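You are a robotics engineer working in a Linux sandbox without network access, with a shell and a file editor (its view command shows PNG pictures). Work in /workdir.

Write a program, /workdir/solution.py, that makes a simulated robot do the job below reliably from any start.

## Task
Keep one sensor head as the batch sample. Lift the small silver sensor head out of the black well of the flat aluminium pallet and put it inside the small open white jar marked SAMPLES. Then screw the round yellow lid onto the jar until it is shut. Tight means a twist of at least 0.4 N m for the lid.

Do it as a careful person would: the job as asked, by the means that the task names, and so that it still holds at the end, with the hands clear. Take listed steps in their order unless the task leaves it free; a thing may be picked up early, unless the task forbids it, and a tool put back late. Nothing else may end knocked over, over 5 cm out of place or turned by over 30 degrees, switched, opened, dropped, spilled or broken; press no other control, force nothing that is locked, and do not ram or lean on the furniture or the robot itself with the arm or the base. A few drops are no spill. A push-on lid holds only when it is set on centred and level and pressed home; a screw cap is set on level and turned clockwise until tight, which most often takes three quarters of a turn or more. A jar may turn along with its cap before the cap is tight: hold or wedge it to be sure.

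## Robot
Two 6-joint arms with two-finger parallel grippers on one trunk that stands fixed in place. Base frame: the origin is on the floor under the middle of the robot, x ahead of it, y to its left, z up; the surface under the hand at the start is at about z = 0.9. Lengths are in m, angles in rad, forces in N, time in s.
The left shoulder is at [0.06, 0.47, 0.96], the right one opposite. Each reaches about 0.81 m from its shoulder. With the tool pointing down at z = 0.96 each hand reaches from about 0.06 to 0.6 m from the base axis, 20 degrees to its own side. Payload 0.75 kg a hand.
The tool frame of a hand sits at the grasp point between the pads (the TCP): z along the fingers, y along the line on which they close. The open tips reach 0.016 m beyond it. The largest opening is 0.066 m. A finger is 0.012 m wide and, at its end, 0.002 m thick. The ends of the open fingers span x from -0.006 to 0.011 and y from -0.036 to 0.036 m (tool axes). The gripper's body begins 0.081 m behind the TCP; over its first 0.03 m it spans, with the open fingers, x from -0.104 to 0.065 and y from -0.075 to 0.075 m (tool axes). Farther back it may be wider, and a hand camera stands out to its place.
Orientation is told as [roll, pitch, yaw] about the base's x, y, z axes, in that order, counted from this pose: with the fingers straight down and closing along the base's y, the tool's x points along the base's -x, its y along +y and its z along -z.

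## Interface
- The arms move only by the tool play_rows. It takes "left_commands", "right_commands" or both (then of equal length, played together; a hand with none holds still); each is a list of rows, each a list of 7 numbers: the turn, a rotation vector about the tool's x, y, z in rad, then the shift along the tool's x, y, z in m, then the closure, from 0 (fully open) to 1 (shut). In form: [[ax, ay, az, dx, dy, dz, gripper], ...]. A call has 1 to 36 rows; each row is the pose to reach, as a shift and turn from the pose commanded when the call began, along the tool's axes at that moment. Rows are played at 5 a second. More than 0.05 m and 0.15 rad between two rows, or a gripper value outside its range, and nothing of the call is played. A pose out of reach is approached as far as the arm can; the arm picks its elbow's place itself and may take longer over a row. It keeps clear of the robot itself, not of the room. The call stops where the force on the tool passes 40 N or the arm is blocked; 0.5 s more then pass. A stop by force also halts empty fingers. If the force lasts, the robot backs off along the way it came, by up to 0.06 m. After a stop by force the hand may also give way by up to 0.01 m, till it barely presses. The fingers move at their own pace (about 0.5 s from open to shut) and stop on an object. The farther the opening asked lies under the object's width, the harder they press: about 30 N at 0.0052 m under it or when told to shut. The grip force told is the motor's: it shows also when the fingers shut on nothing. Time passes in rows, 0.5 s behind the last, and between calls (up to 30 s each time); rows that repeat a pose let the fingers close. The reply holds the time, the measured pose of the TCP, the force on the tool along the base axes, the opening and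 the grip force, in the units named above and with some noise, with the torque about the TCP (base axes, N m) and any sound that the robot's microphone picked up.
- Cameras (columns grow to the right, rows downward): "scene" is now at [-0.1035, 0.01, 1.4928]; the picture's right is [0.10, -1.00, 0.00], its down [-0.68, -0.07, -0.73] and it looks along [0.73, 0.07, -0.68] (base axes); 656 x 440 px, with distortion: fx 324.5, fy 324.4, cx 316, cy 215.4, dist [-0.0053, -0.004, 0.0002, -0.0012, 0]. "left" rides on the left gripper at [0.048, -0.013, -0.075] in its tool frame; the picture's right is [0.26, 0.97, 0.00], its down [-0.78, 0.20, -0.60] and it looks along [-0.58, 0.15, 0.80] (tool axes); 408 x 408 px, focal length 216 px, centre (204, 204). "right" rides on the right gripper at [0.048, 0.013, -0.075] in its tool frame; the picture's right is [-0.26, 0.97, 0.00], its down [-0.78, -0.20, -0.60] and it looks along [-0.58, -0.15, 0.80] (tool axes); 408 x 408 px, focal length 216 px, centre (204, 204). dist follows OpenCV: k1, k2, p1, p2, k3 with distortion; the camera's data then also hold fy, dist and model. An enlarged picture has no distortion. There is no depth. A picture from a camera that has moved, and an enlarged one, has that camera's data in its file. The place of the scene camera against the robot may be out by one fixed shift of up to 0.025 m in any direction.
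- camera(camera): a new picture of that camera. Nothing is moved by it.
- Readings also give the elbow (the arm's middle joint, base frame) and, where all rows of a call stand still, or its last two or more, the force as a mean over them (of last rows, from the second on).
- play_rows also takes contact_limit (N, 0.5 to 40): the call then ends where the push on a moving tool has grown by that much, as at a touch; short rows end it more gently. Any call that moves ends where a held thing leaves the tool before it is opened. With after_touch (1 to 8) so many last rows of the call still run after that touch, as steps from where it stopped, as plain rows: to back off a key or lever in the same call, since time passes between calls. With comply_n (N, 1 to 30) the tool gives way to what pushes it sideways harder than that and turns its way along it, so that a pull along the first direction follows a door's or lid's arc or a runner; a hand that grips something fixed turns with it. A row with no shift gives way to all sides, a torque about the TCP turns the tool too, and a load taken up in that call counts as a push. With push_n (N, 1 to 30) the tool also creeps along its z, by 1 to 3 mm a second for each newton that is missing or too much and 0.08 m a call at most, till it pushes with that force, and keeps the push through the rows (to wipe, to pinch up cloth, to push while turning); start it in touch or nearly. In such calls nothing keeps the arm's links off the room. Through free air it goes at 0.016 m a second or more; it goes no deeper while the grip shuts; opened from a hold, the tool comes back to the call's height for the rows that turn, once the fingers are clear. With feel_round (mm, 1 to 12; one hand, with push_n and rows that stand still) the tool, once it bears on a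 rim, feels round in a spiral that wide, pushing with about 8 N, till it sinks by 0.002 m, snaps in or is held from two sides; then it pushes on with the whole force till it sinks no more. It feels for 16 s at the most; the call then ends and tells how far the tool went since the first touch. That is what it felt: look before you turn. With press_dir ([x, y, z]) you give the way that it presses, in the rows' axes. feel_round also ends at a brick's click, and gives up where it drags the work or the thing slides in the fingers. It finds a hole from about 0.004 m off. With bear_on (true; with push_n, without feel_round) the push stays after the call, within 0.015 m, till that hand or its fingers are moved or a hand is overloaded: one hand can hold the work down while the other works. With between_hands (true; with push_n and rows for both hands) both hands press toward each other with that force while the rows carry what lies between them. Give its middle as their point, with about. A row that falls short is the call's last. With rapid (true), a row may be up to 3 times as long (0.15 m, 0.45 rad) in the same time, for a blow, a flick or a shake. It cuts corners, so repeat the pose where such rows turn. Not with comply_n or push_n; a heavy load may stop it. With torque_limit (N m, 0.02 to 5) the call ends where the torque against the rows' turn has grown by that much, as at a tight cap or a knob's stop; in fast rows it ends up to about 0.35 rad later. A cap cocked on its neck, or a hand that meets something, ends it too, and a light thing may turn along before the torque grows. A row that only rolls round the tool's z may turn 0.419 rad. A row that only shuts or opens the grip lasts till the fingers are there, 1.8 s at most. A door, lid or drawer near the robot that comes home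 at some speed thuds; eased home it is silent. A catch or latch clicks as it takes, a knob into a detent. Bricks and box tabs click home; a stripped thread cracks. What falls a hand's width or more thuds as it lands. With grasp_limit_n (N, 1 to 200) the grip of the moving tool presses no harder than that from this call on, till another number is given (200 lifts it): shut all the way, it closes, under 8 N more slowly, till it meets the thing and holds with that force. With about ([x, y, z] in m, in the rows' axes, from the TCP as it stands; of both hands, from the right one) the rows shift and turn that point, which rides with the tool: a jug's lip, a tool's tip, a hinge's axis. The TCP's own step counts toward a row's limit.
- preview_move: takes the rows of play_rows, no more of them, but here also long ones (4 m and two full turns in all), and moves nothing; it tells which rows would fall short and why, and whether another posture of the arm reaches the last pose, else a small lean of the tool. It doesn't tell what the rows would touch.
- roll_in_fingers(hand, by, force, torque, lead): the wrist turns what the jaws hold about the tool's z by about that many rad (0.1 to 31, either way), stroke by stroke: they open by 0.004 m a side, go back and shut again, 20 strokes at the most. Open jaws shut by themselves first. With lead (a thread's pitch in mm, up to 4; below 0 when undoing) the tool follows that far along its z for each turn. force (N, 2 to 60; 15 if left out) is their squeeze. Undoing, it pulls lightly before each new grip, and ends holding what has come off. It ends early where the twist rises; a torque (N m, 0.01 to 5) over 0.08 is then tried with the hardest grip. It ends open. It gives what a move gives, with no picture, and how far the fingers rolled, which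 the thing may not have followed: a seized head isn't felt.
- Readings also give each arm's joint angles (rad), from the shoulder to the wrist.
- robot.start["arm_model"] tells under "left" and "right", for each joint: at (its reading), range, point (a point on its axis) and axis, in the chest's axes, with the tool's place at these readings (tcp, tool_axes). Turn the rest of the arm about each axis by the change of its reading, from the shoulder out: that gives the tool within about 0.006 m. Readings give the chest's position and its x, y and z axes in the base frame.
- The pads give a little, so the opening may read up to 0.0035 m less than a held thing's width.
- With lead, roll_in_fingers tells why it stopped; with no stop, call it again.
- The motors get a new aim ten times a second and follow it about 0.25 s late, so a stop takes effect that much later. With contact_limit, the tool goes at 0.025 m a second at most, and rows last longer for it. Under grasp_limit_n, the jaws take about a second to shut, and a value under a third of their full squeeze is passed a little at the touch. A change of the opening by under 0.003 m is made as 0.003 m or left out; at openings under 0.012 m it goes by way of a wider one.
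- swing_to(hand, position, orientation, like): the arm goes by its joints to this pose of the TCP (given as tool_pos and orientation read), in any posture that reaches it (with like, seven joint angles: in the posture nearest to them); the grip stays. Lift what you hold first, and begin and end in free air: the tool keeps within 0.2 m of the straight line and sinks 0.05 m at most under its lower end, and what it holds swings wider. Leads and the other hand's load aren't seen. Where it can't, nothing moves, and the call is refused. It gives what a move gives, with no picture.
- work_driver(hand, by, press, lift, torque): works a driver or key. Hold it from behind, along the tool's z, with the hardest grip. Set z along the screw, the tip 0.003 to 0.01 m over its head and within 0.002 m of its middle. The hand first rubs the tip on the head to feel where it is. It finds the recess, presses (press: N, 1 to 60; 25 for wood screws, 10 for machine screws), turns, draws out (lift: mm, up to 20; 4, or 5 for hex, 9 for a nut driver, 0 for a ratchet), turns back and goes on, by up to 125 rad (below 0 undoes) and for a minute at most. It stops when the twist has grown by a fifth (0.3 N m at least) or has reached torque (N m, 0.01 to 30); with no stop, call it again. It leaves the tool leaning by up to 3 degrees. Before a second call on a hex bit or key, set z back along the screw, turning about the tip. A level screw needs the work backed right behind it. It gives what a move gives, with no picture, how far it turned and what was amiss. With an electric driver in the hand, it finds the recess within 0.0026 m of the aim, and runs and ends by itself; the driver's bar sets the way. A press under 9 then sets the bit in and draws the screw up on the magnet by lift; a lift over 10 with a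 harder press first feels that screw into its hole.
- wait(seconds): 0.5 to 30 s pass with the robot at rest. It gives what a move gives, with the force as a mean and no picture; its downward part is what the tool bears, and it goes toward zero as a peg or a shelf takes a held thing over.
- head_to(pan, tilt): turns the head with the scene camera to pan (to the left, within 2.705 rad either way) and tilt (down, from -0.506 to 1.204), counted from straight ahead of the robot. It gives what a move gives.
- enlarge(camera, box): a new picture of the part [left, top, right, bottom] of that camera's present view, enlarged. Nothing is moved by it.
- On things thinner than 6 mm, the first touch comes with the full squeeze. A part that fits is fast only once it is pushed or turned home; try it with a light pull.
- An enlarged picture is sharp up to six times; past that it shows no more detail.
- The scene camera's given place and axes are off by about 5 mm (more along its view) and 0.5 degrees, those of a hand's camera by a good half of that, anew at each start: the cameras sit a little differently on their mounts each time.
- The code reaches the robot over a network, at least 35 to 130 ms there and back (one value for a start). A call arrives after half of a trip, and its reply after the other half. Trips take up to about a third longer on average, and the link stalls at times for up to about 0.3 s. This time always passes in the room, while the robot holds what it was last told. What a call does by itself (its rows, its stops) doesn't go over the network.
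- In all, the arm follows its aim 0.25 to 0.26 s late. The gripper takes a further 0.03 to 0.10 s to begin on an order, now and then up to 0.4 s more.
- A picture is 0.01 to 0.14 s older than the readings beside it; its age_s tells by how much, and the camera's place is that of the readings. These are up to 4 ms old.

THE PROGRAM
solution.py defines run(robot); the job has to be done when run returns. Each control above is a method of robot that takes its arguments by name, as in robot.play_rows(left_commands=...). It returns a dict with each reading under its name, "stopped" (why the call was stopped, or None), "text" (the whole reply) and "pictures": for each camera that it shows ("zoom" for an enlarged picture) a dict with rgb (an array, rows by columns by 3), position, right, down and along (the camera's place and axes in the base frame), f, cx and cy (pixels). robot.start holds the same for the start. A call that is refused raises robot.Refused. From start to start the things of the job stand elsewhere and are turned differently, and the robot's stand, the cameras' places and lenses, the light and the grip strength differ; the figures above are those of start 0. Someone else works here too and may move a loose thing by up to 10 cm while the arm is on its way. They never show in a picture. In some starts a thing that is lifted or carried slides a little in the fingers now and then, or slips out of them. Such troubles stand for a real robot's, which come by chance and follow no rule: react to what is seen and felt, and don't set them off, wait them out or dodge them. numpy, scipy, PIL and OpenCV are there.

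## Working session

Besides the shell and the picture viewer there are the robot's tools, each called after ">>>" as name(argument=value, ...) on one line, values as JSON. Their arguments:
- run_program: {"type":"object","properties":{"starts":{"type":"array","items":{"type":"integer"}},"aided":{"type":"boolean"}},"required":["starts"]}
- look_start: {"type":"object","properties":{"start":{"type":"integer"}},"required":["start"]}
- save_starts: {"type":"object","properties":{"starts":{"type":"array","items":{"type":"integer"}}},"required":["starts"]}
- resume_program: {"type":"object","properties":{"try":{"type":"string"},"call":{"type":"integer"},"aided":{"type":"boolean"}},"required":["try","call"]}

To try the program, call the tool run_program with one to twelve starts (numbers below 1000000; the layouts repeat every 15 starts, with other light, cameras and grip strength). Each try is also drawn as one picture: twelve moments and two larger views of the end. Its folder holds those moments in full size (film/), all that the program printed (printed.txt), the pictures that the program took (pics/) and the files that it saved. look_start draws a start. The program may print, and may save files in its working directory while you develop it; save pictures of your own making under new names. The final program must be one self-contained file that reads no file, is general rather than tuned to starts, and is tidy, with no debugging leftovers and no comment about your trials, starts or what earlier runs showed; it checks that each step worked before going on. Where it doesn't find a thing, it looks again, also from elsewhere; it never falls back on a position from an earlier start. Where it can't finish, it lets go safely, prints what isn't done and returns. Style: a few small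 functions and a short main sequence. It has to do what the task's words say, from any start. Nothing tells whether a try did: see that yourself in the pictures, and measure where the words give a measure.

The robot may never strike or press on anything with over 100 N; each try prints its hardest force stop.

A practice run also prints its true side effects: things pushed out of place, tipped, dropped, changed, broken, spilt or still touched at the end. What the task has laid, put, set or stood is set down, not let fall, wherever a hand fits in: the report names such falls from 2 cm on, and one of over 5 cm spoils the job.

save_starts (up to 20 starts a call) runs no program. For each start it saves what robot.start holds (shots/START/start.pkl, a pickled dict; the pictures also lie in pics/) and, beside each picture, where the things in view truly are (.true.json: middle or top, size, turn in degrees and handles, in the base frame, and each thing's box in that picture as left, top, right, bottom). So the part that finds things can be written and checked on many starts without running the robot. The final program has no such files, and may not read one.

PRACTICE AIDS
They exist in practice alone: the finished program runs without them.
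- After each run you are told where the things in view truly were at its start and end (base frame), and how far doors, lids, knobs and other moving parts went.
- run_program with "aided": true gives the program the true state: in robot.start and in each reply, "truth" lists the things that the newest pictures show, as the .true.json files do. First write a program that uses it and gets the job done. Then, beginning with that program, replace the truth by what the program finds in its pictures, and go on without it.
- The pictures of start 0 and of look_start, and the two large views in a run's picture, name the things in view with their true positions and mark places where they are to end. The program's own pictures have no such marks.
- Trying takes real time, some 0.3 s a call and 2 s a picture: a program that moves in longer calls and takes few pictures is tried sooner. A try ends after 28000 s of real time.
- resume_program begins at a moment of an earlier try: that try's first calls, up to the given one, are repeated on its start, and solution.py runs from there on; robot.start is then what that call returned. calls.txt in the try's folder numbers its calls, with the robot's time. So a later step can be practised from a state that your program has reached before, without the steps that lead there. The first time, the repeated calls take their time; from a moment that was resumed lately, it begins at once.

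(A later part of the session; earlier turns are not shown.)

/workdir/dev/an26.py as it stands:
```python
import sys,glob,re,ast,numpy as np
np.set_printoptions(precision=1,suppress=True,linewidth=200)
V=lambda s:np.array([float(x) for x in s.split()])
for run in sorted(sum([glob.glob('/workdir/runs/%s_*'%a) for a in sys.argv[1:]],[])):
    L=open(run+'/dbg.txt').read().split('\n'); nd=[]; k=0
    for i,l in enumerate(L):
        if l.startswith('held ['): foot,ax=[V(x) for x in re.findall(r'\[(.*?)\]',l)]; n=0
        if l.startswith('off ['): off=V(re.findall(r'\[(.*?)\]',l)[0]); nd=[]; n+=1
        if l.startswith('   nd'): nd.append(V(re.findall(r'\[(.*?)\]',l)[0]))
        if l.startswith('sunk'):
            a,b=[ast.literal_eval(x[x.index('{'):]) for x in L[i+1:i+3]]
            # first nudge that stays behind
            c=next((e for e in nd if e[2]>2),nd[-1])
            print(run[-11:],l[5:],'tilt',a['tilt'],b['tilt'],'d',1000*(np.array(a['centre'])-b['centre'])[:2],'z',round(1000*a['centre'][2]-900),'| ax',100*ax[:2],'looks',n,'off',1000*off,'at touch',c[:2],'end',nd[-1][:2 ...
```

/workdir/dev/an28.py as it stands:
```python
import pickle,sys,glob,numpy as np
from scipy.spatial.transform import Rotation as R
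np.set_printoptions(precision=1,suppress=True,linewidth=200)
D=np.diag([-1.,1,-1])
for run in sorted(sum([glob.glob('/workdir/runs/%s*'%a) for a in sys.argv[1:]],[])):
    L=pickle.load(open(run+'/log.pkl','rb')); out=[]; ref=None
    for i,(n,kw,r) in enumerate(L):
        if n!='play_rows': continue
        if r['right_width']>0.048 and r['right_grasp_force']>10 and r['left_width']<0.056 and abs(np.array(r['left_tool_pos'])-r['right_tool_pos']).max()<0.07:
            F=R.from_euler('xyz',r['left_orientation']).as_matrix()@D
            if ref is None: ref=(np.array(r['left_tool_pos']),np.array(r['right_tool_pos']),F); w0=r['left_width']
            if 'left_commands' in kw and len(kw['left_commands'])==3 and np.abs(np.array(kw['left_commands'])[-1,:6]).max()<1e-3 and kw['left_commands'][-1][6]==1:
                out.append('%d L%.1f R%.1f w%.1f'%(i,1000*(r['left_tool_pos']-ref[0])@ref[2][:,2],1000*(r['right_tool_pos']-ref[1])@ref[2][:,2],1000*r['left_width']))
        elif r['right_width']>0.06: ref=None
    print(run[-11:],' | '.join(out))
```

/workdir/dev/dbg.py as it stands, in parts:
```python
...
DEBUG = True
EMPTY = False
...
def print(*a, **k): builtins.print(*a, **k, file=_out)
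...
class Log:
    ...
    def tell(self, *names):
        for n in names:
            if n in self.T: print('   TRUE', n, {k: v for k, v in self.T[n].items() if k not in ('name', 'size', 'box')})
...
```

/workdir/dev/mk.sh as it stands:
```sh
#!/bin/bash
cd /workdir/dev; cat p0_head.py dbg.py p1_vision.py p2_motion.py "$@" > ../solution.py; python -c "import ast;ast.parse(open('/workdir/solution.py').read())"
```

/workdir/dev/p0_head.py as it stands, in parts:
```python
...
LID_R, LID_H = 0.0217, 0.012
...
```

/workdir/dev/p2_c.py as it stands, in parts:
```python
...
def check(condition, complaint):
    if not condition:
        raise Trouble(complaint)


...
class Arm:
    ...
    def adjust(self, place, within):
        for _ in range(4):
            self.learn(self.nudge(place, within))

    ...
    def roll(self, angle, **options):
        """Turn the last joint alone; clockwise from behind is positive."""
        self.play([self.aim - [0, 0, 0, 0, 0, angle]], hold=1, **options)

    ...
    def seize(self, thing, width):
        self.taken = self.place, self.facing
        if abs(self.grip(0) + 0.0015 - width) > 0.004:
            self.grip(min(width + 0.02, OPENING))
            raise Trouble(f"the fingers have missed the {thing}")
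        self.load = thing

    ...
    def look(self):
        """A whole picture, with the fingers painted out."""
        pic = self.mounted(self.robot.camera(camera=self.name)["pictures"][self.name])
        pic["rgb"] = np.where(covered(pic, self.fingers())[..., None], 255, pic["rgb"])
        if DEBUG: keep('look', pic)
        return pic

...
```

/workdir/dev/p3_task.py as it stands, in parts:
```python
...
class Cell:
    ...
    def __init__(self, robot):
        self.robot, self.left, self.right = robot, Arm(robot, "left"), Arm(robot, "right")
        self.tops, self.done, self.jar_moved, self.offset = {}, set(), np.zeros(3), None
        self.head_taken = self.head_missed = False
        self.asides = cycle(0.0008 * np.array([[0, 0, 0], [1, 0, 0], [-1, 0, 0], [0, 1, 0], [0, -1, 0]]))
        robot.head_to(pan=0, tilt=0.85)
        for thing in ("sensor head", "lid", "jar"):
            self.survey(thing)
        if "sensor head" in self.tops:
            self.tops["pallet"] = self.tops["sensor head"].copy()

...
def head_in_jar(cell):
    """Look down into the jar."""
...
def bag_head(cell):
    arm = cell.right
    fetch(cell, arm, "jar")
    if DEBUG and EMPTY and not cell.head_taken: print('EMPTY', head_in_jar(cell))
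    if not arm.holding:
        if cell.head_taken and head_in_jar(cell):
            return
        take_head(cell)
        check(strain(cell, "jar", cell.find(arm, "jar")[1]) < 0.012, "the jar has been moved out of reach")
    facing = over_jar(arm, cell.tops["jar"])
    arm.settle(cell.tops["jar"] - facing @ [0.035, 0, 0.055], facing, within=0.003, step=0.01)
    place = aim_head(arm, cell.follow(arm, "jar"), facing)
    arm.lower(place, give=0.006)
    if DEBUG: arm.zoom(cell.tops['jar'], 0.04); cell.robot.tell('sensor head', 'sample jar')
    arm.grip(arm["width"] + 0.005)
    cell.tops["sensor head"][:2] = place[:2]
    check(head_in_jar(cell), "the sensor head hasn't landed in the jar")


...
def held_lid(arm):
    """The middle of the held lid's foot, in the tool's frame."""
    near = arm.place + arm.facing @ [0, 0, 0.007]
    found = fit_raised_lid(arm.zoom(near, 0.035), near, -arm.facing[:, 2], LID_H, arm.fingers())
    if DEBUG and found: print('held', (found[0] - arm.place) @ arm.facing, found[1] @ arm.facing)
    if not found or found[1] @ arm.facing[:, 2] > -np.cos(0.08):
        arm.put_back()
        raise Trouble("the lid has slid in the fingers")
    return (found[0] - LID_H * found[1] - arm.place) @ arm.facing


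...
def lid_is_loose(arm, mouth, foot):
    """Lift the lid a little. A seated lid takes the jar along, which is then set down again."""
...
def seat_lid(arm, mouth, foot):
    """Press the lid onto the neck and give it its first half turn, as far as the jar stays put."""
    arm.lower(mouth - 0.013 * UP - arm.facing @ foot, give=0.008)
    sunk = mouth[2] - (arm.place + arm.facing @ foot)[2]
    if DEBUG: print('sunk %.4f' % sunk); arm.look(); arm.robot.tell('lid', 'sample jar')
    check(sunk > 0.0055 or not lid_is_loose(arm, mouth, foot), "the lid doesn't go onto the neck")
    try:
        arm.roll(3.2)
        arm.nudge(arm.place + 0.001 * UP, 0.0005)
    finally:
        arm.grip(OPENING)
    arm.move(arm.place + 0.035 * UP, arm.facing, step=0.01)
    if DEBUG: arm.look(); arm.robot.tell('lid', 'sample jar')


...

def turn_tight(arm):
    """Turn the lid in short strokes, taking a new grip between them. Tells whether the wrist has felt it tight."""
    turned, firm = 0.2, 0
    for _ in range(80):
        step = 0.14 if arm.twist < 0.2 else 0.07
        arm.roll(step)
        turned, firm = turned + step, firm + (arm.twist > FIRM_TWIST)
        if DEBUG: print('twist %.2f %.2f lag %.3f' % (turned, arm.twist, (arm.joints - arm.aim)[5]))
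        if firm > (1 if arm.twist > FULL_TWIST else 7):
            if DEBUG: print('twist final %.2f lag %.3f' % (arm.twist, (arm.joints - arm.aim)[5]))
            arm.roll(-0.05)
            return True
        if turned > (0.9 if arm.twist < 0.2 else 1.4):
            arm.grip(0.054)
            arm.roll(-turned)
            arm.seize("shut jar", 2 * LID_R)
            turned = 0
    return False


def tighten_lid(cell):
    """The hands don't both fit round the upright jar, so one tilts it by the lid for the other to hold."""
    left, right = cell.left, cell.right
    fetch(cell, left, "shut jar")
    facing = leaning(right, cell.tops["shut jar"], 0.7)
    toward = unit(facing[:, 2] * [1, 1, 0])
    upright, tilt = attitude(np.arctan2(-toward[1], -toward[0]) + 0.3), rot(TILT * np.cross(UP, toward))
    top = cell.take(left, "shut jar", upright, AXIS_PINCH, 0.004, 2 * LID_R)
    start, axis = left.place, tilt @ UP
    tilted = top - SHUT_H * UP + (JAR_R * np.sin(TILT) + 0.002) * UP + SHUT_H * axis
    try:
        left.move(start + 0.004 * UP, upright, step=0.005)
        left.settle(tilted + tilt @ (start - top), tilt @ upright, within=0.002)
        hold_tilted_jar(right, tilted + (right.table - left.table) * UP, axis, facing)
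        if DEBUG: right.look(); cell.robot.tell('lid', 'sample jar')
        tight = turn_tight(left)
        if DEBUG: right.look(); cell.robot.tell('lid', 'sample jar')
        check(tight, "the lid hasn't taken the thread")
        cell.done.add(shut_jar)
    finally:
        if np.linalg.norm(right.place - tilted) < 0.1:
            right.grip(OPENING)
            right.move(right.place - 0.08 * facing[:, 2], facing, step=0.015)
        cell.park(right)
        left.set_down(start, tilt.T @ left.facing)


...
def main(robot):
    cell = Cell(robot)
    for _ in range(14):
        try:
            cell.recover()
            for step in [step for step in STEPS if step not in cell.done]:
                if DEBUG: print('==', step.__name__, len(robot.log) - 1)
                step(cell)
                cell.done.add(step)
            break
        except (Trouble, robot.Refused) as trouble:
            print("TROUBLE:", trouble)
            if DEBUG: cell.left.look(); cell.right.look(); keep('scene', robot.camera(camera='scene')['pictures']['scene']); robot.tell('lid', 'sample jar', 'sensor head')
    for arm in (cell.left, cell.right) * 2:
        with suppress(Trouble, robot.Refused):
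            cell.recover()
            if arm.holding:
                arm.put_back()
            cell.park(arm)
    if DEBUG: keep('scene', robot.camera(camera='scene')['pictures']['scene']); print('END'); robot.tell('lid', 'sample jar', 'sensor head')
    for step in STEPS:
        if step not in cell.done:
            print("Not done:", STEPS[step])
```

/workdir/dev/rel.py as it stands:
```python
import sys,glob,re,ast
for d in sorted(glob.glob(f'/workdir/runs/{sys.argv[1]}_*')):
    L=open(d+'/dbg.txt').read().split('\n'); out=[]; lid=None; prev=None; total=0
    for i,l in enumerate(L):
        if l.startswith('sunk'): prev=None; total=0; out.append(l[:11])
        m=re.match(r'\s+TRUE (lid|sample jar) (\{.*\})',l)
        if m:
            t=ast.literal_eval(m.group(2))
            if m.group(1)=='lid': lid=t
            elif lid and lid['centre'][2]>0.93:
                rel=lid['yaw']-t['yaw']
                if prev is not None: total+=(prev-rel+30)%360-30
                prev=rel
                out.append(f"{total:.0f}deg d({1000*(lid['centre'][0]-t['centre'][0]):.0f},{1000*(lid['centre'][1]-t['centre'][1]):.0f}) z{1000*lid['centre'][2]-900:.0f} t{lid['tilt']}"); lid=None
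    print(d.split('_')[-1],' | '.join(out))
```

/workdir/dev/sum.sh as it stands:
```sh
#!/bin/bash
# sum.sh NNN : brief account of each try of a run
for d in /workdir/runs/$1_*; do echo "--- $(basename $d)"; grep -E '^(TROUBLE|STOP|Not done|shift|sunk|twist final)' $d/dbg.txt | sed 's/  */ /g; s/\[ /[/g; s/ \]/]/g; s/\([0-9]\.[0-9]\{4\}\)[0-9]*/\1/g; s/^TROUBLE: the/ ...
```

```bash
cd /workdir/dev; python - <<'E'
s=open('p3_task.py').read()
s=s.replace('''def turn_tight(arm):
    """Turn the lid in short strokes, taking a new grip between them. Tells whether the wrist has felt it tight."""
    turned, firm = 0.2, 0
''','''def turn_tight(arm, other):
    """Turn the lid in short strokes, each with a new grip at the same depth. Tells whether the wrist has felt it tight."""
    turned, firm, apart = 0.2, 0, arm.place - other.place
''')
s=s.replace('''            arm.roll(-turned)
            arm.seize("shut jar", 2 * LID_R)
''','''            arm.roll(-turned)
            arm.adjust(other.place + apart, 0.001)
            arm.seize("shut jar", 2 * LID_R)
''')
s=s.replace("tight = turn_tight(left)","tight = turn_tight(left, right)")
s=s.replace('''    sunk = mouth[2] - (arm.place + arm.facing @ foot)[2]
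    if DEBUG: print('sunk %.4f' % sunk); arm.look(); arm.robot.tell('lid', 'sample jar')
    check(sunk > 0.0055 or not lid_is_loose(arm, mouth, foot), "the lid doesn't go onto the neck")
''','''    if DEBUG: print('sunk %.4f' % (mouth[2] - (arm.place + arm.facing @ foot)[2])); arm.look(); arm.robot.tell('lid', 'sample jar')
    check(not lid_is_loose(arm, mouth, foot), "the lid doesn't go onto the neck")
''')
s=s.replace("-np.cos(0.08)","-np.cos(0.06)")
s=s.replace("cycle(0.0008 * np.array([[0, 0, 0], [1, 0, 0]","cycle(0.0006 * np.array([[0, 0, 0], [0, 0, 0], [1, 0, 0]")
s=s.replace("for _ in range(14):","for _ in range(20):")
s=s.replace("    if DEBUG and EMPTY and not cell.head_taken: print('EMPTY', head_in_jar(cell))\n","")
open('p3_task.py','w').write(s)
E
./mk.sh p3_task.py; echo ok
```

```text
ok
```

>>> run_program(starts=[52,53,54,55,56,57,58,59,60,61], aided=true)

```text
start 52: the program ran to its end; ended at 319 s after 273 calls; force stops 0; side effects: none; picture: runs/028_start52/film.png
truly, at the start (base frame, m): sensor head middle [0.47, -0.09, 0.921], turned -90.0 degrees; sample jar middle [0.329, 0.076, 0.924], turned 95.0 degrees; lid middle [0.41, 0.15, 0.906], turned -90.0 degrees; conveyor pallet middle [0.47, -0.09, 0.912], turned -90.0 degrees; red emergency stop button middle [0.548, 0.295, 0.965], slid to 0.0 (shut 0.0, open 0.006); blue reset button middle [0.553, 0.375, 0.95], slid to -0.0 (shut 0.0, open 0.003); main switch middle [0.607, 0.285, 0.954], turned to 90.0 degrees (shut 0.0, open 90.0); conveyor switch middle [0.607, 0.345, 0.954], turned to 0.0 degrees (shut 0.0, open 70.0); top right drawer middle [0.427, -0.018, 0.748], slid to 0.0 (shut 0.0, open 0.36); black camera button middle [0.553, 0.425,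 0.95], slid to -0.0 (shut 0.0, open 0.003); transfer switch middle [0.607, 0.405, 0.954], turned to 0.0 degrees (shut 0.0, open 70.0); white gauge button middle [0.553, 0.475, 0.95], slid to -0.0 (shut 0.0, open 0.003)
truly, at the end (base frame, m): sample jar middle [0.331, 0.081, 0.924], turned -58.0 degrees; red emergency stop button middle [0.548, 0.295, 0.965], slid to 0.0 (shut 0.0, open 0.006); blue reset button middle [0.553, 0.375, 0.95], slid to -0.0 (shut 0.0, open 0.003); lid middle [0.33, 0.081, 0.946], turned -83.0 degrees; black camera button middle [0.553, 0.425, 0.95], slid to -0.0 (shut 0.0, open 0.003); white gauge button middle [0.553, 0.475, 0.95], slid to -0.0 (shut 0.0, open 0.003); conveyor switch middle [0.607, 0.345, 0.954], turned to 0.0 degrees (shut 0.0, open 70.0); transfer switch middle [0.607, 0.405, 0.954], turned to 0.0 degrees (shut 0.0, open 70.0); main switch middle [0.607, 0.285, 0.954], turned to 90.0 degrees (shut 0.0, open 90.0); glue dose dial middle [0.607, 0.465, 0.954], turned to 55.0 degrees (shut 0.0, open 110.0); conveyor pallet middle [0.47, -0.09, 0.912], turned -90.0 degrees
truly, parts that move: red emergency stop button slides from 0 (shut) to 6 (open) mm: 0 at the start, 0 to 0 on the way, 0 at the end; blue reset button slides from 0 (shut) to 3 (open) mm: -0 at the start, -0 to -0 on the way, -0 at the end; main switch turns from 0 (shut) to 90 (open) degrees: 90 at the start, 90 to 90 on the way, 90 at the end; conveyor switch turns from 0 (shut) to 70 (open) degrees: 0 at the start, 0 to 0 on the way, 0 at the end; top right drawer slides from 0 (shut) to 360 (open) mm: 0 at the start, 0 to 0 on the way, 0 at the end; black camera button slides from 0 (shut) to 3 (open) mm: -0 at the start, -0 to -0 on the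 way, -0 at the end; transfer switch turns from 0 (shut) to 70 (open) degrees: 0 at the start, 0 to 0 on the way, 0 at the end; white gauge button slides from 0 (shut) to 3 (open) mm: -0 at the start, -0 to -0 on the way, -0 at the end

start 53: the program ran to its end; ended at 336 s after 275 calls; force stops 0; side effects: none; picture: runs/028_start53/film.png
truly, at the start (base frame, m): sensor head middle [0.47, -0.14, 0.921], turned -90.0 degrees; sample jar middle [0.317, 0.001, 0.924], turned 21.0 degrees; lid middle [0.41, 0.1, 0.906], turned -90.0 degrees; conveyor pallet middle [0.47, -0.14, 0.912], turned -90.0 degrees; red emergency stop button middle [0.548, 0.245, 0.965], slid to 0.0 (shut 0.0, open 0.006); main switch middle [0.607, 0.235, 0.954], turned to 90.0 degrees (shut 0.0, open 90.0); blue reset button middle [0.553, 0.325, 0.95], slid to -0.0 (shut 0.0, open 0.003); top right drawer middle [0.427, -0.068, 0.748], slid to 0.0 (shut 0.0, open 0.36); conveyor switch middle [0.607, 0.295, 0.954], turned to 0.0 degrees (shut 0.0, open 70.0); black camera button middle [0.553, 0.375, 0.95], slid to -0.0 (shut 0.0, open 0.003)
truly, at the end (base frame, m): sample jar middle [0.321, 0.01, 0.924], turned -110.0 degrees; black camera button middle [0.553, 0.375, 0.95], slid to -0.0 (shut 0.0, open 0.003); blue reset button middle [0.553, 0.325, 0.95], slid to -0.0 (shut 0.0, open 0.003); white gauge button middle [0.553, 0.425, 0.95], slid to -0.0 (shut 0.0, open 0.003); red emergency stop button middle [0.548, 0.245, 0.965], slid to 0.0 (shut 0.0, open 0.006); green glue button middle [0.553, 0.475, 0.95], slid to -0.0 (shut 0.0, open 0.003); transfer switch middle [0.607, 0.355, 0.954], turned to 0.0 degrees (shut 0.0, open 70.0);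 glue dose dial middle [0.607, 0.415, 0.954], turned to 55.0 degrees (shut 0.0, open 110.0); conveyor switch middle [0.607, 0.295, 0.954], turned to 0.0 degrees (shut 0.0, open 70.0); conveyor pallet middle [0.47, -0.14, 0.912], turned -90.0 degrees; shuttle switch middle [0.607, 0.475, 0.954], turned to 0.0 degrees (shut 0.0, open 70.0); main switch middle [0.607, 0.235, 0.954], turned to 90.0 degrees (shut 0.0, open 90.0); lid middle [0.321, 0.01, 0.946], turned -58.0 degrees
truly, parts that move: red emergency stop button slides from 0 (shut) to 6 (open) mm: 0 at the start, 0 to 0 on the way, 0 at the end; main switch turns from 0 (shut) to 90 (open) degrees: 90 at the start, 90 to 90 on the way, 90 at the end; blue reset button slides from 0 (shut) to 3 (open) mm: -0 at the start, -0 to -0 on the way, -0 at the end; top right drawer slides from 0 (shut) to 360 (open) mm: 0 at the start, 0 to 0 on the way, 0 at the end; conveyor switch turns from 0 (shut) to 70 (open) degrees: 0 at the start, 0 to 0 on the way, 0 at the end; black camera button slides from 0 (shut) to 3 (open) mm: -0 at the start, -0 to -0 on the way, -0 at the end; white gauge button slides from 0 (shut) to 3 (open) mm: -0 at the start, -0 to -0 on the way, -0 at the end; green glue button slides from 0 (shut) to 3 (open) mm: -0 at the start, -0 to -0 on the way, -0 at the end

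start 54: the program ran to its end; ended at 389 s after 331 calls; force stops 0; side effects: none; picture: runs/028_start54/film.png
truly, at the start (base frame, m): sensor head middle [0.47, -0.19, 0.921], turned -90.0 degrees; sample jar middle [0.317, -0.012, 0.924], turned -71.0 degrees; lid middle [0.41, 0.05, 0.906], turned -90.0 degrees; conveyor pallet middle [0.47, -0.19, 0.912], turned -90.0 degrees; red emergency stop button middle [0.548, 0.195, 0.965], slid to 0.0 (shut 0.0, open 0.006); blue reset button middle [0.553, 0.275, 0.95], slid to -0.0 (shut 0.0, open 0.003); main switch middle [0.607, 0.185, 0.954], turned to 90.0 degrees (shut 0.0, open 90.0); top right drawer middle [0.427, -0.118, 0.748], slid to 0.0 (shut 0.0, open 0.36); conveyor switch middle [0.607, 0.245, 0.954], turned to 0.0 degrees (shut 0.0, open 70.0); black camera button middle [0.553, 0.325, 0.95], slid to -0.0 (shut 0.0, open 0.003); transfer switch middle [0.607, 0.305, 0.954], turned to 0.0 degrees (shut 0.0, open 70.0)
truly, at the end (base frame, m): sample jar middle [0.358, -0.092, 0.924], turned -86.0 degrees; white gauge button middle [0.553, 0.375, 0.95], slid to -0.0 (shut 0.0, open 0.003); black camera button middle [0.553, 0.325, 0.95], slid to -0.0 (shut 0.0, open 0.003); green glue button middle [0.553, 0.425, 0.95], slid to -0.0 (shut 0.0, open 0.003); blue reset button middle [0.553, 0.275, 0.95], slid to -0.0 (shut 0.0, open 0.003); lid middle [0.358, -0.092, 0.946], turned 115.0 degrees; conveyor pallet middle [0.473, -0.189, 0.912], turned -90.0 degrees; red emergency stop button middle [0.548, 0.195, 0.965], slid to 0.0 (shut 0.0, open 0.006); glue dose dial middle [0.607, 0.365, 0.954], turned to 55.0 degrees (shut 0.0, open 110.0); transfer switch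 middle [0.607, 0.305, 0.954], turned to 0.0 degrees (shut 0.0, open 70.0); shuttle switch middle [0.607, 0.425, 0.954], turned to 0.0 degrees (shut 0.0, open 70.0); conveyor switch middle [0.607, 0.245, 0.954], turned to 0.0 degrees (shut 0.0, open 70.0); main switch middle [0.607, 0.185, 0.954], turned to 90.0 degrees (shut 0.0, open 90.0); purge cup middle [0.55, 0.61, 0.915], turned -90.0 degrees
truly, parts that move: red emergency stop button slides from 0 (shut) to 6 (open) mm: 0 at the start, 0 to 0 on the way, 0 at the end; blue reset button slides from 0 (shut) to 3 (open) mm: -0 at the start, -0 to -0 on the way, -0 at the end; main switch turns from 0 (shut) to 90 (open) degrees: 90 at the start, 90 to 90 on the way, 90 at the end; top right drawer slides from 0 (shut) to 360 (open) mm: 0 at the start, 0 to 0 on the way, 0 at the end; conveyor switch turns from 0 (shut) to 70 (open) degrees: 0 at the start, 0 to 0 on the way, 0 at the end; black camera button slides from 0 (shut) to 3 (open) mm: -0 at the start, -0 to -0 on the way, -0 at the end; transfer switch turns from 0 (shut) to 70 (open) degrees: 0 at the start, 0 to 0 on the way, 0 at the end; white gauge button slides from 0 (shut) to 3 (open) mm: -0 at the start, -0 to -0 on the way, -0 at the end

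start 55: the program ran to its end; ended at 309 s after 261 calls; force stops 0; side effects: none; picture: runs/028_start55/film.png
truly, at the start (base frame, m): sensor head middle [0.52, -0.09, 0.921], turned -90.0 degrees; sample jar middle [0.408, 0.067, 0.924], turned -173.0 degrees; lid middle [0.46, 0.15, 0.906], turned -90.0 degrees; conveyor pallet middle [0.52, -0.09, 0.912], turned -90.0 degrees; red emergency stop button middle [0.598, 0.295, 0.965], slid to 0.0 (shut 0.0, open 0.006)
truly, at the end (base frame, m): sample jar middle [0.387, 0.079, 0.924], turned 118.0 degrees; lid middle [0.387, 0.079, 0.946], turned -11.0 degrees; red emergency stop button middle [0.598, 0.295, 0.965], slid to 0.0 (shut 0.0, open 0.006); blue reset button middle [0.603, 0.375, 0.95], slid to -0.0 (shut 0.0, open 0.003); black camera button middle [0.603, 0.425, 0.95], slid to -0.0 (shut 0.0, open 0.003); white gauge button middle [0.603, 0.475, 0.95], slid to -0.0 (shut 0.0, open 0.003); conveyor switch middle [0.657, 0.345, 0.954], turned to 0.0 degrees (shut 0.0, open 70.0); transfer switch middle [0.657, 0.405, 0.954], turned to 0.0 degrees (shut 0.0, open 70.0); main switch middle [0.657, 0.285, 0.954], turned to 90.0 degrees (shut 0.0, open 90.0); glue dose dial middle [0.657, 0.465, 0.954], turned to 55.0 degrees (shut 0.0, open 110.0); conveyor pallet middle [0.52, -0.09, 0.912], turned -90.0 degrees
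truly, parts that move: red emergency stop button slides from 0 (shut) to 6 (open) mm: 0 at the start, 0 to 0 on the way, 0 at the end; blue reset button slides from 0 (shut) to 3 (open) mm: -0 at the start, -0 to -0 on the way, -0 at the end; conveyor switch turns from 0 (shut) to 70 (open) degrees: 0 at the start, 0 to 0 on the way, 0 at the end; transfer switch turns from 0 (shut) to 70 (open) degrees: 0 at the start, 0 to 0 on the way, 0 at the end; main switch turns from 0 (shut) to 90 (open) degrees: 90 at the start, 90 to 90 on the way, 90 at the end; black camera button slides from 0 (shut) to 3 (open) mm: -0 at the start, -0 to -0 on the way, -0 at the end; white gauge button slides from 0 (shut) to 3 (open) mm: -0 at the start, -0 to -0 on the way, -0 at the end; glue dose dial turns from 0 (shut) to 110 (open) degrees: 55 at the start, 55 to 55 on the way, 55 at the end

start 56: the program ran to its end; ended at 270 s after 238 calls; force stops 0; side effects: none; picture: runs/028_start56/film.png
truly, at the start (base frame, m): sensor head middle [0.47, -0.09, 0.921], turned -90.0 degrees; sample jar middle [0.354, 0.079, 0.924], turned -127.0 degrees; lid middle [0.41, 0.15, 0.906], turned -90.0 degrees; conveyor pallet middle [0.47, -0.09, 0.912], turned -90.0 degrees; red emergency stop button middle [0.548, 0.295, 0.965], slid to 0.0 (shut 0.0, open 0.006); blue reset button middle [0.553, 0.375, 0.95], slid to -0.0 (shut 0.0, open 0.003); main switch middle [0.607, 0.285, 0.954], turned to 90.0 degrees (shut 0.0, open 90.0); conveyor switch middle [0.607, 0.345, 0.954], turned to 0.0 degrees (shut 0.0, open 70.0); transfer switch middle [0.607, 0.405, 0.954], turned to 0.0 degrees (shut 0.0, open 70.0); top right drawer middle [0.427, -0.018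, 0.748], slid to 0.0 (shut 0.0, open 0.36); cure time dial middle [0.72, 0.13, 1.019], turned to 0.0 degrees (shut 0.0, open 110.0)
truly, at the end (base frame, m): sample jar middle [0.353, 0.086, 0.924], turned 99.0 degrees; red emergency stop button middle [0.548, 0.295, 0.965], slid to 0.0 (shut 0.0, open 0.006); blue reset button middle [0.553, 0.375, 0.95], slid to -0.0 (shut 0.0, open 0.003); black camera button middle [0.553, 0.425, 0.95], slid to -0.0 (shut 0.0, open 0.003); lid middle [0.353, 0.086, 0.946], turned -73.0 degrees; white gauge button middle [0.553, 0.475, 0.95], slid to -0.0 (shut 0.0, open 0.003); conveyor switch middle [0.607, 0.345, 0.954], turned to 0.0 degrees (shut 0.0, open 70.0); transfer switch middle [0.607, 0.405, 0.954], turned to 0.0 degrees (shut 0.0, open 70.0); main switch middle [0.607, 0.285, 0.954], turned to 90.0 degrees (shut 0.0, open 90.0); glue dose dial middle [0.607, 0.465, 0.954], turned to 55.0 degrees (shut 0.0, open 110.0); conveyor pallet middle [0.47, -0.09, 0.912], turned -90.0 degrees
truly, parts that move: red emergency stop button slides from 0 (shut) to 6 (open) mm: 0 at the start, 0 to 0 on the way, 0 at the end; blue reset button slides from 0 (shut) to 3 (open) mm: -0 at the start, -0 to -0 on the way, -0 at the end; main switch turns from 0 (shut) to 90 (open) degrees: 90 at the start, 90 to 90 on the way, 90 at the end; conveyor switch turns from 0 (shut) to 70 (open) degrees: 0 at the start, 0 to 0 on the way, 0 at the end; transfer switch turns from 0 (shut) to 70 (open) degrees: 0 at the start, 0 to 0 on the way, 0 at the end; top right drawer slides from 0 (shut) to 360 (open) mm: 0 at the start, 0 to 0 on the way, 0 at the end; cure time dial turns from 0 (shut) to 110 (open) degrees: 0 at the start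, 0 to 0 on the way, 0 at the end; green glue button slides from 0 (shut) to 3 (open) mm: -0 at the start, -0 to -0 on the way, -0 at the end

start 57: the program ran to its end; ended at 248 s after 210 calls; force stops 0; side effects: none; picture: runs/028_start57/film.png
truly, at the start (base frame, m): sensor head middle [0.47, -0.04, 0.921], turned -90.0 degrees; sample jar middle [0.317, 0.106, 0.924], turned -80.0 degrees; lid middle [0.41, 0.2, 0.906], turned -90.0 degrees; red emergency stop button middle [0.548, 0.345, 0.965], slid to 0.0 (shut 0.0, open 0.006); conveyor pallet middle [0.47, -0.04, 0.912], turned -90.0 degrees; main switch middle [0.607, 0.335, 0.954], turned to 90.0 degrees (shut 0.0, open 90.0); blue reset button middle [0.553, 0.425, 0.95], slid to -0.0 (shut 0.0, open 0.003); conveyor switch middle [0.607, 0.395, 0.954], turned to 0.0 degrees (shut 0.0, open 70.0); transfer switch middle [0.607, 0.455, 0.954], turned to 0.0 degrees (shut 0.0, open 70.0); top right drawer middle [0.427, 0.032, 0.748], slid to 0.0 (shut 0.0, open 0.36); cure time dial middle [0.72, 0.18, 1.019], turned to 0.0 degrees (shut 0.0, open 110.0)
truly, at the end (base frame, m): sample jar middle [0.317, 0.112, 0.924], turned 169.0 degrees; lid middle [0.317, 0.112, 0.946], turned -41.0 degrees; red emergency stop button middle [0.548, 0.345, 0.965], slid to 0.0 (shut 0.0, open 0.006); blue reset button middle [0.553, 0.425, 0.95], slid to -0.0 (shut 0.0, open 0.003); black camera button middle [0.553, 0.475, 0.95], slid to -0.0 (shut 0.0, open 0.003); main switch middle [0.607, 0.335, 0.954], turned to 90.0 degrees (shut 0.0, open 90.0); conveyor switch middle [0.607, 0.395, 0.954], turned to 0.0 degrees (shut 0.0, open 70.0); transfer switch middle [0.607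, 0.455, 0.954], turned to 0.0 degrees (shut 0.0, open 70.0); glue dose dial middle [0.607, 0.515, 0.954], turned to 55.0 degrees (shut 0.0, open 110.0)
truly, parts that move: red emergency stop button slides from 0 (shut) to 6 (open) mm: 0 at the start, 0 to 0 on the way, 0 at the end; main switch turns from 0 (shut) to 90 (open) degrees: 90 at the start, 90 to 90 on the way, 90 at the end; blue reset button slides from 0 (shut) to 3 (open) mm: -0 at the start, -0 to -0 on the way, -0 at the end; conveyor switch turns from 0 (shut) to 70 (open) degrees: 0 at the start, 0 to 0 on the way, 0 at the end; transfer switch turns from 0 (shut) to 70 (open) degrees: 0 at the start, 0 to 0 on the way, 0 at the end; top right drawer slides from 0 (shut) to 360 (open) mm: 0 at the start, 0 to 0 on the way, 0 at the end; cure time dial turns from 0 (shut) to 110 (open) degrees: 0 at the start, 0 to 0 on the way, 0 at the end; white gauge button slides from 0 (shut) to 3 (open) mm: -0 at the start, -0 to -0 on the way, -0 at the end

start 58: the program ran to its end; ended at 374 s after 293 calls; force stops 0; side effects: none; picture: runs/028_start58/film.png
truly, at the start (base frame, m): sensor head middle [0.47, -0.14, 0.921], turned -90.0 degrees; sample jar middle [0.335, -0.028, 0.924], turned 22.0 degrees; lid middle [0.41, 0.1, 0.906], turned -90.0 degrees; conveyor pallet middle [0.47, -0.14, 0.912], turned -90.0 degrees; red emergency stop button middle [0.548, 0.245, 0.965], slid to 0.0 (shut 0.0, open 0.006); main switch middle [0.607, 0.235, 0.954], turned to 90.0 degrees (shut 0.0, open 90.0); blue reset button middle [0.553, 0.325, 0.95], slid to -0.0 (shut 0.0, open 0.003); top right drawer middle [0.427, -0.068, 0.748], slid to 0.0 (shut 0.0, open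 0.36); conveyor switch middle [0.607, 0.295, 0.954], turned to 0.0 degrees (shut 0.0, open 70.0)
truly, at the end (base frame, m): sample jar middle [0.417, 0.005, 0.924], turned -152.0 degrees; black camera button middle [0.553, 0.375, 0.95], slid to -0.0 (shut 0.0, open 0.003); blue reset button middle [0.553, 0.325, 0.95], slid to -0.0 (shut 0.0, open 0.003); white gauge button middle [0.553, 0.425, 0.95], slid to -0.0 (shut 0.0, open 0.003); red emergency stop button middle [0.548, 0.245, 0.965], slid to 0.0 (shut 0.0, open 0.006); green glue button middle [0.553, 0.475, 0.95], slid to -0.0 (shut 0.0, open 0.003); transfer switch middle [0.607, 0.355, 0.954], turned to 0.0 degrees (shut 0.0, open 70.0); glue dose dial middle [0.607, 0.415, 0.954], turned to 55.0 degrees (shut 0.0, open 110.0); conveyor switch middle [0.607, 0.295, 0.954], turned to 0.0 degrees (shut 0.0, open 70.0); conveyor pallet middle [0.47, -0.14, 0.912], turned -90.0 degrees; shuttle switch middle [0.607, 0.475, 0.954], turned to 0.0 degrees (shut 0.0, open 70.0); main switch middle [0.607, 0.235, 0.954], turned to 90.0 degrees (shut 0.0, open 90.0); lid middle [0.417, 0.005, 0.946], turned -121.0 degrees
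truly, parts that move: red emergency stop button slides from 0 (shut) to 6 (open) mm: 0 at the start, 0 to 0 on the way, 0 at the end; main switch turns from 0 (shut) to 90 (open) degrees: 90 at the start, 90 to 90 on the way, 90 at the end; blue reset button slides from 0 (shut) to 3 (open) mm: -0 at the start, -0 to -0 on the way, -0 at the end; top right drawer slides from 0 (shut) to 360 (open) mm: 0 at the start, 0 to 0 on the way, 0 at the end; conveyor switch turns from 0 (shut) to 70 (open) degrees: 0 at the start, 0 to 0 on the way, 0 at the end; black camera button slides from 0 (shut) to 3 (open) mm: -0 at the start, -0 to -0 on the way, -0 at the end; white gauge button slides from 0 (shut) to 3 (open) mm: -0 at the start, -0 to -0 on the way, -0 at the end; green glue button slides from 0 (shut) to 3 (open) mm: -0 at the start, -0 to -0 on the way, -0 at the end

start 59: the program ran to its end; ended at 279 s after 215 calls; force stops 0; side effects: none; picture: runs/028_start59/film.png
truly, at the start (base frame, m): sensor head middle [0.47, -0.09, 0.921], turned -90.0 degrees; sample jar middle [0.334, 0.128, 0.924], turned -108.0 degrees; lid middle [0.41, 0.15, 0.906], turned -90.0 degrees; red emergency stop button middle [0.548, 0.295, 0.965], slid to 0.0 (shut 0.0, open 0.006); blue reset button middle [0.553, 0.375, 0.95], slid to -0.0 (shut 0.0, open 0.003); black camera button middle [0.553, 0.425, 0.95], slid to -0.0 (shut 0.0, open 0.003); main switch middle [0.607, 0.285, 0.954], turned to 90.0 degrees (shut 0.0, open 90.0); conveyor switch middle [0.607, 0.345, 0.954], turned to 0.0 degrees (shut 0.0, open 70.0); white gauge button middle [0.553, 0.475, 0.95], slid to -0.0 (shut 0.0, open 0.003); transfer switch middle [0.607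, 0.405, 0.954], turned to 0.0 degrees (shut 0.0, open 70.0); glue dose dial middle [0.607, 0.465, 0.954], turned to 55.0 degrees (shut 0.0, open 110.0); shuttle switch middle [0.607, 0.525, 0.954], turned to 0.0 degrees (shut 0.0, open 70.0); cure time dial middle [0.72, 0.13, 1.019], turned to 0.0 degrees (shut 0.0, open 110.0)
truly, at the end (base frame, m): sample jar middle [0.338, 0.141, 0.924], turned 129.0 degrees; lid middle [0.338, 0.141, 0.946], turned -22.0 degrees; red emergency stop button middle [0.548, 0.295, 0.965], slid to 0.0 (shut 0.0, open 0.006); blue reset button middle [0.553, 0.375, 0.95], slid to -0.0 (shut 0.0, open 0.003); black camera button middle [0.553, 0.425, 0.95], slid to -0.0 (shut 0.0, open 0.003); white gauge button middle [0.553, 0.475, 0.95], slid to -0.0 (shut 0.0, open 0.003); conveyor switch middle [0.607, 0.345, 0.954], turned to 0.0 degrees (shut 0.0, open 70.0); transfer switch middle [0.607, 0.405, 0.954], turned to 0.0 degrees (shut 0.0, open 70.0); main switch middle [0.607, 0.285, 0.954], turned to 90.0 degrees (shut 0.0, open 90.0); glue dose dial middle [0.607, 0.465, 0.954], turned to 55.0 degrees (shut 0.0, open 110.0); shuttle switch middle [0.607, 0.525, 0.954], turned to 0.0 degrees (shut 0.0, open 70.0); conveyor pallet middle [0.47, -0.09, 0.912], turned -90.0 degrees
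truly, parts that move: red emergency stop button slides from 0 (shut) to 6 (open) mm: 0 at the start, 0 to 0 on the way, 0 at the end; blue reset button slides from 0 (shut) to 3 (open) mm: -0 at the start, -0 to -0 on the way, -0 at the end; black camera button slides from 0 (shut) to 3 (open) mm: -0 at the start, -0 to -0 on the way, -0 at the end; main switch turns from 0 (shut) to 90 (open) degrees: 90 at the start, 90 to 90 on the way, 90 at the end; conveyor switch turns from 0 (shut) to 70 (open) degrees: 0 at the start, 0 to 0 on the way, 0 at the end; white gauge button slides from 0 (shut) to 3 (open) mm: -0 at the start, -0 to -0 on the way, -0 at the end; transfer switch turns from 0 (shut) to 70 (open) degrees: 0 at the start, 0 to 0 on the way, 0 at the end; glue dose dial turns from 0 (shut) to 110 (open) degrees: 55 at the start, 55 to 55 on the way, 55 at the end

start 60: the program ran to its end; ended at 356 s after 301 calls; force stops 0; side effects: none; picture: runs/028_start60/film.png
truly, at the start (base frame, m): sensor head middle [0.47, -0.09, 0.921], turned -90.0 degrees; sample jar middle [0.406, 0.063, 0.924], turned -39.0 degrees; lid middle [0.41, 0.15, 0.906], turned -90.0 degrees; conveyor pallet middle [0.47, -0.09, 0.912], turned -90.0 degrees; red emergency stop button middle [0.548, 0.295, 0.965], slid to 0.0 (shut 0.0, open 0.006); blue reset button middle [0.553, 0.375, 0.95], slid to -0.0 (shut 0.0, open 0.003); main switch middle [0.607, 0.285, 0.954], turned to 90.0 degrees (shut 0.0, open 90.0); black camera button middle [0.553, 0.425, 0.95], slid to -0.0 (shut 0.0, open 0.003); conveyor switch middle [0.607, 0.345, 0.954], turned to 0.0 degrees (shut 0.0, open 70.0); top right drawer middle [0.427, -0.018, 0.748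], slid to 0.0 (shut 0.0, open 0.36); transfer switch middle [0.607, 0.405, 0.954], turned to 0.0 degrees (shut 0.0, open 70.0); white gauge button middle [0.553, 0.475, 0.95], slid to -0.0 (shut 0.0, open 0.003)
truly, at the end (base frame, m): sample jar middle [0.391, 0.103, 0.924], turned -69.0 degrees; red emergency stop button middle [0.548, 0.295, 0.965], slid to 0.0 (shut 0.0, open 0.006); blue reset button middle [0.553, 0.375, 0.95], slid to -0.0 (shut 0.0, open 0.003); lid middle [0.391, 0.103, 0.946], turned 12.0 degrees; black camera button middle [0.553, 0.425, 0.95], slid to -0.0 (shut 0.0, open 0.003); white gauge button middle [0.553, 0.475, 0.95], slid to -0.0 (shut 0.0, open 0.003); conveyor switch middle [0.607, 0.345, 0.954], turned to 0.0 degrees (shut 0.0, open 70.0); transfer switch middle [0.607, 0.405, 0.954], turned to 0.0 degrees (shut 0.0, open 70.0); main switch middle [0.607, 0.285, 0.954], turned to 90.0 degrees (shut 0.0, open 90.0); glue dose dial middle [0.607, 0.465, 0.954], turned to 55.0 degrees (shut 0.0, open 110.0); conveyor pallet middle [0.47, -0.09, 0.912], turned -90.0 degrees
truly, parts that move: red emergency stop button slides from 0 (shut) to 6 (open) mm: 0 at the start, 0 to 0 on the way, 0 at the end; blue reset button slides from 0 (shut) to 3 (open) mm: -0 at the start, -0 to -0 on the way, -0 at the end; main switch turns from 0 (shut) to 90 (open) degrees: 90 at the start, 90 to 90 on the way, 90 at the end; black camera button slides from 0 (shut) to 3 (open) mm: -0 at the start, -0 to -0 on the way, -0 at the end; conveyor switch turns from 0 (shut) to 70 (open) degrees: 0 at the start, 0 to 0 on the way, 0 at the end; top right drawer slides from 0 (shut) to 360 (open) mm: 0 at the start, 0 to 0 on the way, 0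 at the end; transfer switch turns from 0 (shut) to 70 (open) degrees: 0 at the start, 0 to 0 on the way, 0 at the end; white gauge button slides from 0 (shut) to 3 (open) mm: -0 at the start, -0 to -0 on the way, -0 at the end

start 61: the program ran to its end; ended at 478 s after 391 calls; force stops 0; side effects: none; picture: runs/028_start61/film.png
truly, at the start (base frame, m): sensor head middle [0.47, -0.14, 0.921], turned -90.0 degrees; sample jar middle [0.379, 0.007, 0.924], turned 18.0 degrees; lid middle [0.41, 0.1, 0.906], turned -90.0 degrees; conveyor pallet middle [0.47, -0.14, 0.912], turned -90.0 degrees; red emergency stop button middle [0.548, 0.245, 0.965], slid to 0.0 (shut 0.0, open 0.006); blue reset button middle [0.553, 0.325, 0.95], slid to -0.0 (shut 0.0, open 0.003); main switch middle [0.607, 0.235, 0.954], turned to 90.0 degrees (shut 0.0, open 90.0); top right drawer middle [0.427, -0.068, 0.748], slid to 0.0 (shut 0.0, open 0.36); black camera button middle [0.553, 0.375, 0.95], slid to -0.0 (shut 0.0, open 0.003); conveyor switch middle [0.607, 0.295, 0.954], turned to 0.0 degrees (shut 0.0, open 70.0)
truly, at the end (base frame, m): sample jar middle [0.378, -0.004, 0.924], turned 173.0 degrees; black camera button middle [0.553, 0.375, 0.95], slid to -0.0 (shut 0.0, open 0.003); blue reset button middle [0.553, 0.325, 0.95], slid to -0.0 (shut 0.0, open 0.003); white gauge button middle [0.553, 0.425, 0.95], slid to -0.0 (shut 0.0, open 0.003); red emergency stop button middle [0.548, 0.245, 0.965], slid to 0.0 (shut 0.0, open 0.006); green glue button middle [0.553, 0.475, 0.95], slid to -0.0 (shut 0.0, open 0.003); transfer switch middle [0.607, 0.355, 0.954], turned to 0.0 degrees (shut 0.0, open 70.0); glue dose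 dial middle [0.607, 0.415, 0.954], turned to 55.0 degrees (shut 0.0, open 110.0); conveyor switch middle [0.607, 0.295, 0.954], turned to 0.0 degrees (shut 0.0, open 70.0); conveyor pallet middle [0.47, -0.14, 0.912], turned -90.0 degrees; shuttle switch middle [0.607, 0.475, 0.954], turned to 0.0 degrees (shut 0.0, open 70.0); main switch middle [0.607, 0.235, 0.954], turned to 90.0 degrees (shut 0.0, open 90.0); lid middle [0.378, -0.004, 0.946], turned -137.0 degrees
truly, parts that move: red emergency stop button slides from 0 (shut) to 6 (open) mm: 0 at the start, 0 to 0 on the way, 0 at the end; blue reset button slides from 0 (shut) to 3 (open) mm: -0 at the start, -0 to -0 on the way, -0 at the end; main switch turns from 0 (shut) to 90 (open) degrees: 90 at the start, 90 to 90 on the way, 90 at the end; top right drawer slides from 0 (shut) to 360 (open) mm: 0 at the start, 0 to 0 on the way, 0 at the end; black camera button slides from 0 (shut) to 3 (open) mm: -0 at the start, -0 to -0 on the way, -0 at the end; conveyor switch turns from 0 (shut) to 70 (open) degrees: 0 at the start, 0 to 0 on the way, 0 at the end; white gauge button slides from 0 (shut) to 3 (open) mm: -0 at the start, -0 to -0 on the way, -0 at the end; green glue button slides from 0 (shut) to 3 (open) mm: -0 at the start, -0 to -0 on the way, -0 at the end
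```

```bash
cd /workdir; dev/sum.sh 028; python dev/rel.py 028; python dev/an28.py 028; python dev/an26.py 028 | cut -c1-180
```

```text
--- 028_start52
! lid has slid in the fingers|sunk 0.0038|twist final 0.76 lag 0.048
--- 028_start53
shift jar [0. 0.03 0.] left|sunk 0.0068|twist final 0.83 lag 0.050|shift shut jar [-0.002 -0.031 -0.] left
--- 028_start54
shift jar [0. 0.04 0.] left|! jar has been moved out of reach|shift jar [-0.015 0.135 0.] right|sunk 0.0088|twist final 0.81 lag 0.047|shift shut jar [0.0149 -0.1731 -0.] right
--- 028_start55
! sensor head has been moved|sunk 0.0057|shift shut jar [-0.015 0.015 0.] left|twist final 0.77 lag 0.046
--- 028_start56
sunk 0.0061|twist final 0.81 lag 0.053
--- 028_start57
sunk 0.0057|twist final 0.57 lag 0.028
--- 028_start58
shift jar [0. 0.055 0.] left|! jar has been moved|shift jar [-0.055 0.03 0.] left|sunk 0.0065|twist final 0.80 lag 0.049|shift shut jar [0.0538 -0.0297 -0.] left
--- 028_start59
sunk 0.0044|twist final 0.76 lag 0.055
--- 028_start60
shift jar [-0.02 0.01 0.] left|sunk 0.0057|STOP left t: 206.5|TROUBLE: stopped in row 7 (left hand): the held thing left the tool; the commanded pose is|twist final 0.79 lag 0.055
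--- 028_start61
shift jar [-0.03 0.03 0.] left|! lid has slid in the fingers|sunk 0.0020|! lid doesn't go onto the neck|sunk 0.0015|twist final 0.80 lag 0.057|shift shut jar [0.0308 -0.0298 -0.] left
start52 sunk 0.0038 | 0deg d(1,-1) z49 t2 | 29deg d(0,0) z48 t0 | 29deg d(0,11) z67 t29 | 267deg d(0,10) z63 t28 | 265deg d(-1,0) z46 t0
start53 sunk 0.0068 | 0deg d(1,-1) z49 t3 | 60deg d(0,0) z48 t0 | 58deg d(1,11) z58 t28 | 255deg d(0,9) z55 t27 | 260deg d(0,0) z46 t0
start54 sunk 0.0088 | 0deg d(0,-1) z49 t1 | 165deg d(0,0) z47 t0 | 169deg d(0,10) z55 t27 | 259deg d(0,9) z55 t26 | 261deg d(0,0) z46 t0
start55 sunk 0.0057 | 0deg d(1,0) z49 t2 | 119deg d(0,0) z47 t0 | 120deg d(1,10) z61 t28 | 268deg d(1,10) z57 t28 | 264deg d(0,0) z46 t0
start56 sunk 0.0061 | 0deg d(1,-1) z49 t3 | 52deg d(0,0) z48 t0 | 50deg d(1,12) z62 t29 | 262deg d(1,11) z57 t29 | 263deg d(0,0) z46 t0
start57 sunk 0.0057 | 0deg d(0,-1) z49 t2 | 105deg d(0,0) z47 t0 | 99deg d(1,11) z56 t29 | 259deg d(0,11) z58 t30 | 261deg d(0,0) z46 t0
start58 sunk 0.0065 | 0deg d(1,-1) z49 t2 | 0deg d(0,0) z48 t0 | -6deg d(2,11) z65 t27 | 263deg d(1,10) z61 t27 | 263deg d(0,0) z46 t0
start59 sunk 0.0044 | 0deg d(0,-1) z49 t2 | 76deg d(0,0) z48 t0 | 80deg d(1,11) z59 t28 | 261deg d(-1,7) z56 t19 | 261deg d(0,0) z46 t0
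start60 sunk 0.0057 | 0deg d(1,-1) z49 t2 | 154deg d(0,0) z47 t0 | 155deg d(0,0) z47 t0 | 155deg d(1,11) z62 t28 | 273deg d(2,10) z59 t28 | 266deg d(0,0) z46 t0
start61 sunk 0.0020 | 0deg d(1,-1) z52 t5 | 0deg d(1,-1) z66 t5 | sunk 0.0015 | 0deg d(1,-2) z50 t8 | 1deg d(0,0) z48 t0 | -5deg d(2,11) z59 t28 | 268deg d(1,10) z54 t28 | 266deg d(0,0) z46 t0
028_start52 213 L5.4 R0.0 w42.2 | 226 L1.3 R1.1 w42.6 | 238 L4.3 R1.3 w42.8 | 251 L2.9 R2.0 w42.6
028_start53 201 L3.5 R-1.3 w42.3 | 214 L2.2 R-0.4 w42.7 | 226 L1.2 R1.2 w42.7
028_start54 282 L-3.4 R0.7 w42.4
028_start55 225 L1.4 R-0.1 w42.6 | 236 L4.6 R0.1 w42.6
028_start56 179 L1.6 R-1.2 w42.7 | 193 L1.9 R-0.8 w42.7 | 207 L3.2 R1.1 w42.5
028_start57 160 L-2.1 R-0.2 w42.9 | 171 L-0.3 R-0.3 w43.1 | 188 L-1.6 R1.2 w42.8
028_start58 204 L3.5 R-1.1 w42.9 | 218 L3.4 R-0.2 w42.5 | 231 L1.9 R1.1 w42.5 | 242 L2.3 R1.5 w42.5
028_start59 160 L0.7 R0.2 w42.2 | 171 L2.5 R1.5 w42.5 | 185 L-0.1 R2.7 w42.5
028_start60 270 L2.5 R0.5 w42.4
028_start61 280 L1.4 R0.3 w42.4 | 291 L2.9 R1.4 w42.7 | 303 L3.8 R2.2 w42.9 | 315 L1.3 R2.4 w42.9 | 336 L5.2 R2.1 w42.4
028_start52 0.0038 tilt 2 2 d [ 1. -1.] z 49 | ax [-3.4 -2.2] looks 2 off [-0.3  0.   7.2] at touch [-0.1  0.2] end [ 0.4 -0.6]
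028_start53 0.0068 tilt 3 3 d [ 1. -1.] z 49 | ax [ 0.2 -0.5] looks 2 off [-0.3  0.4 -5.6] at touch [ 0.2 -0.5] end [ 0.3 -0.7]
028_start54 0.0088 tilt 1 1 d [ 0. -1.] z 49 | ax [-2.7 -1.9] looks 4 off [ 0.3  0.1 -3.9] at touch [ 0.3 -0.1] end [ 0.3 -0.1]
028_start55 0.0057 tilt 2 2 d [1. 0.] z 49 | ax [-1.8 -0.7] looks 4 off [-0.1 -0.2  5.5] at touch [-0.4 -0.7] end [-0.3 -0.1]
028_start56 0.0061 tilt 3 3 d [ 1. -1.] z 49 | ax [0.  0.8] looks 2 off [0.1 0.1 6.1] at touch [-0.2  0.2] end [ 0.4 -0.5]
028_start57 0.0057 tilt 2 2 d [ 0. -1.] z 49 | ax [-2.1 -1.6] looks 2 off [ 0.2 -0.4  5.6] at touch [ 0.3 -0.6] end [-0.1  0.4]
028_start58 0.0065 tilt 2 2 d [ 1. -1.] z 49 | ax [-1.2 -0.8] looks 2 off [-0.4  0.3  5.3] at touch [ 0.3 -0.3] end [ 0.4 -0.4]
028_start59 0.0044 tilt 2 2 d [ 0. -1.] z 49 | ax [-3.  -1.8] looks 2 off [-0.3 -0.1  5.7] at touch [ 0.1 -0.6] end [ 0.5 -0.8]
028_start60 0.0057 tilt 2 2 d [ 1. -1.] z 49 | ax [-0.8  0.2] looks 2 off [0.4 0.4 5.1] at touch [-0.6 -0.5] end [ 0.2 -0. ]
028_start61 0.0020 tilt 5 1 d [ 1. -1.] z 52 | ax [-1.3 -1.8] looks 5 off [-0.7  0.4  5.7] at touch [0.1 0.2] end [ 0.4 -1.1]
028_start61 0.0015 tilt 8 3 d [ 1. -2.] z 50 | ax [ 3.8 -0.3] looks 3 off [ 0.2 -0.2  1.5] at touch [ 0.6 -0.5] end [ 0.6 -0.5]
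```

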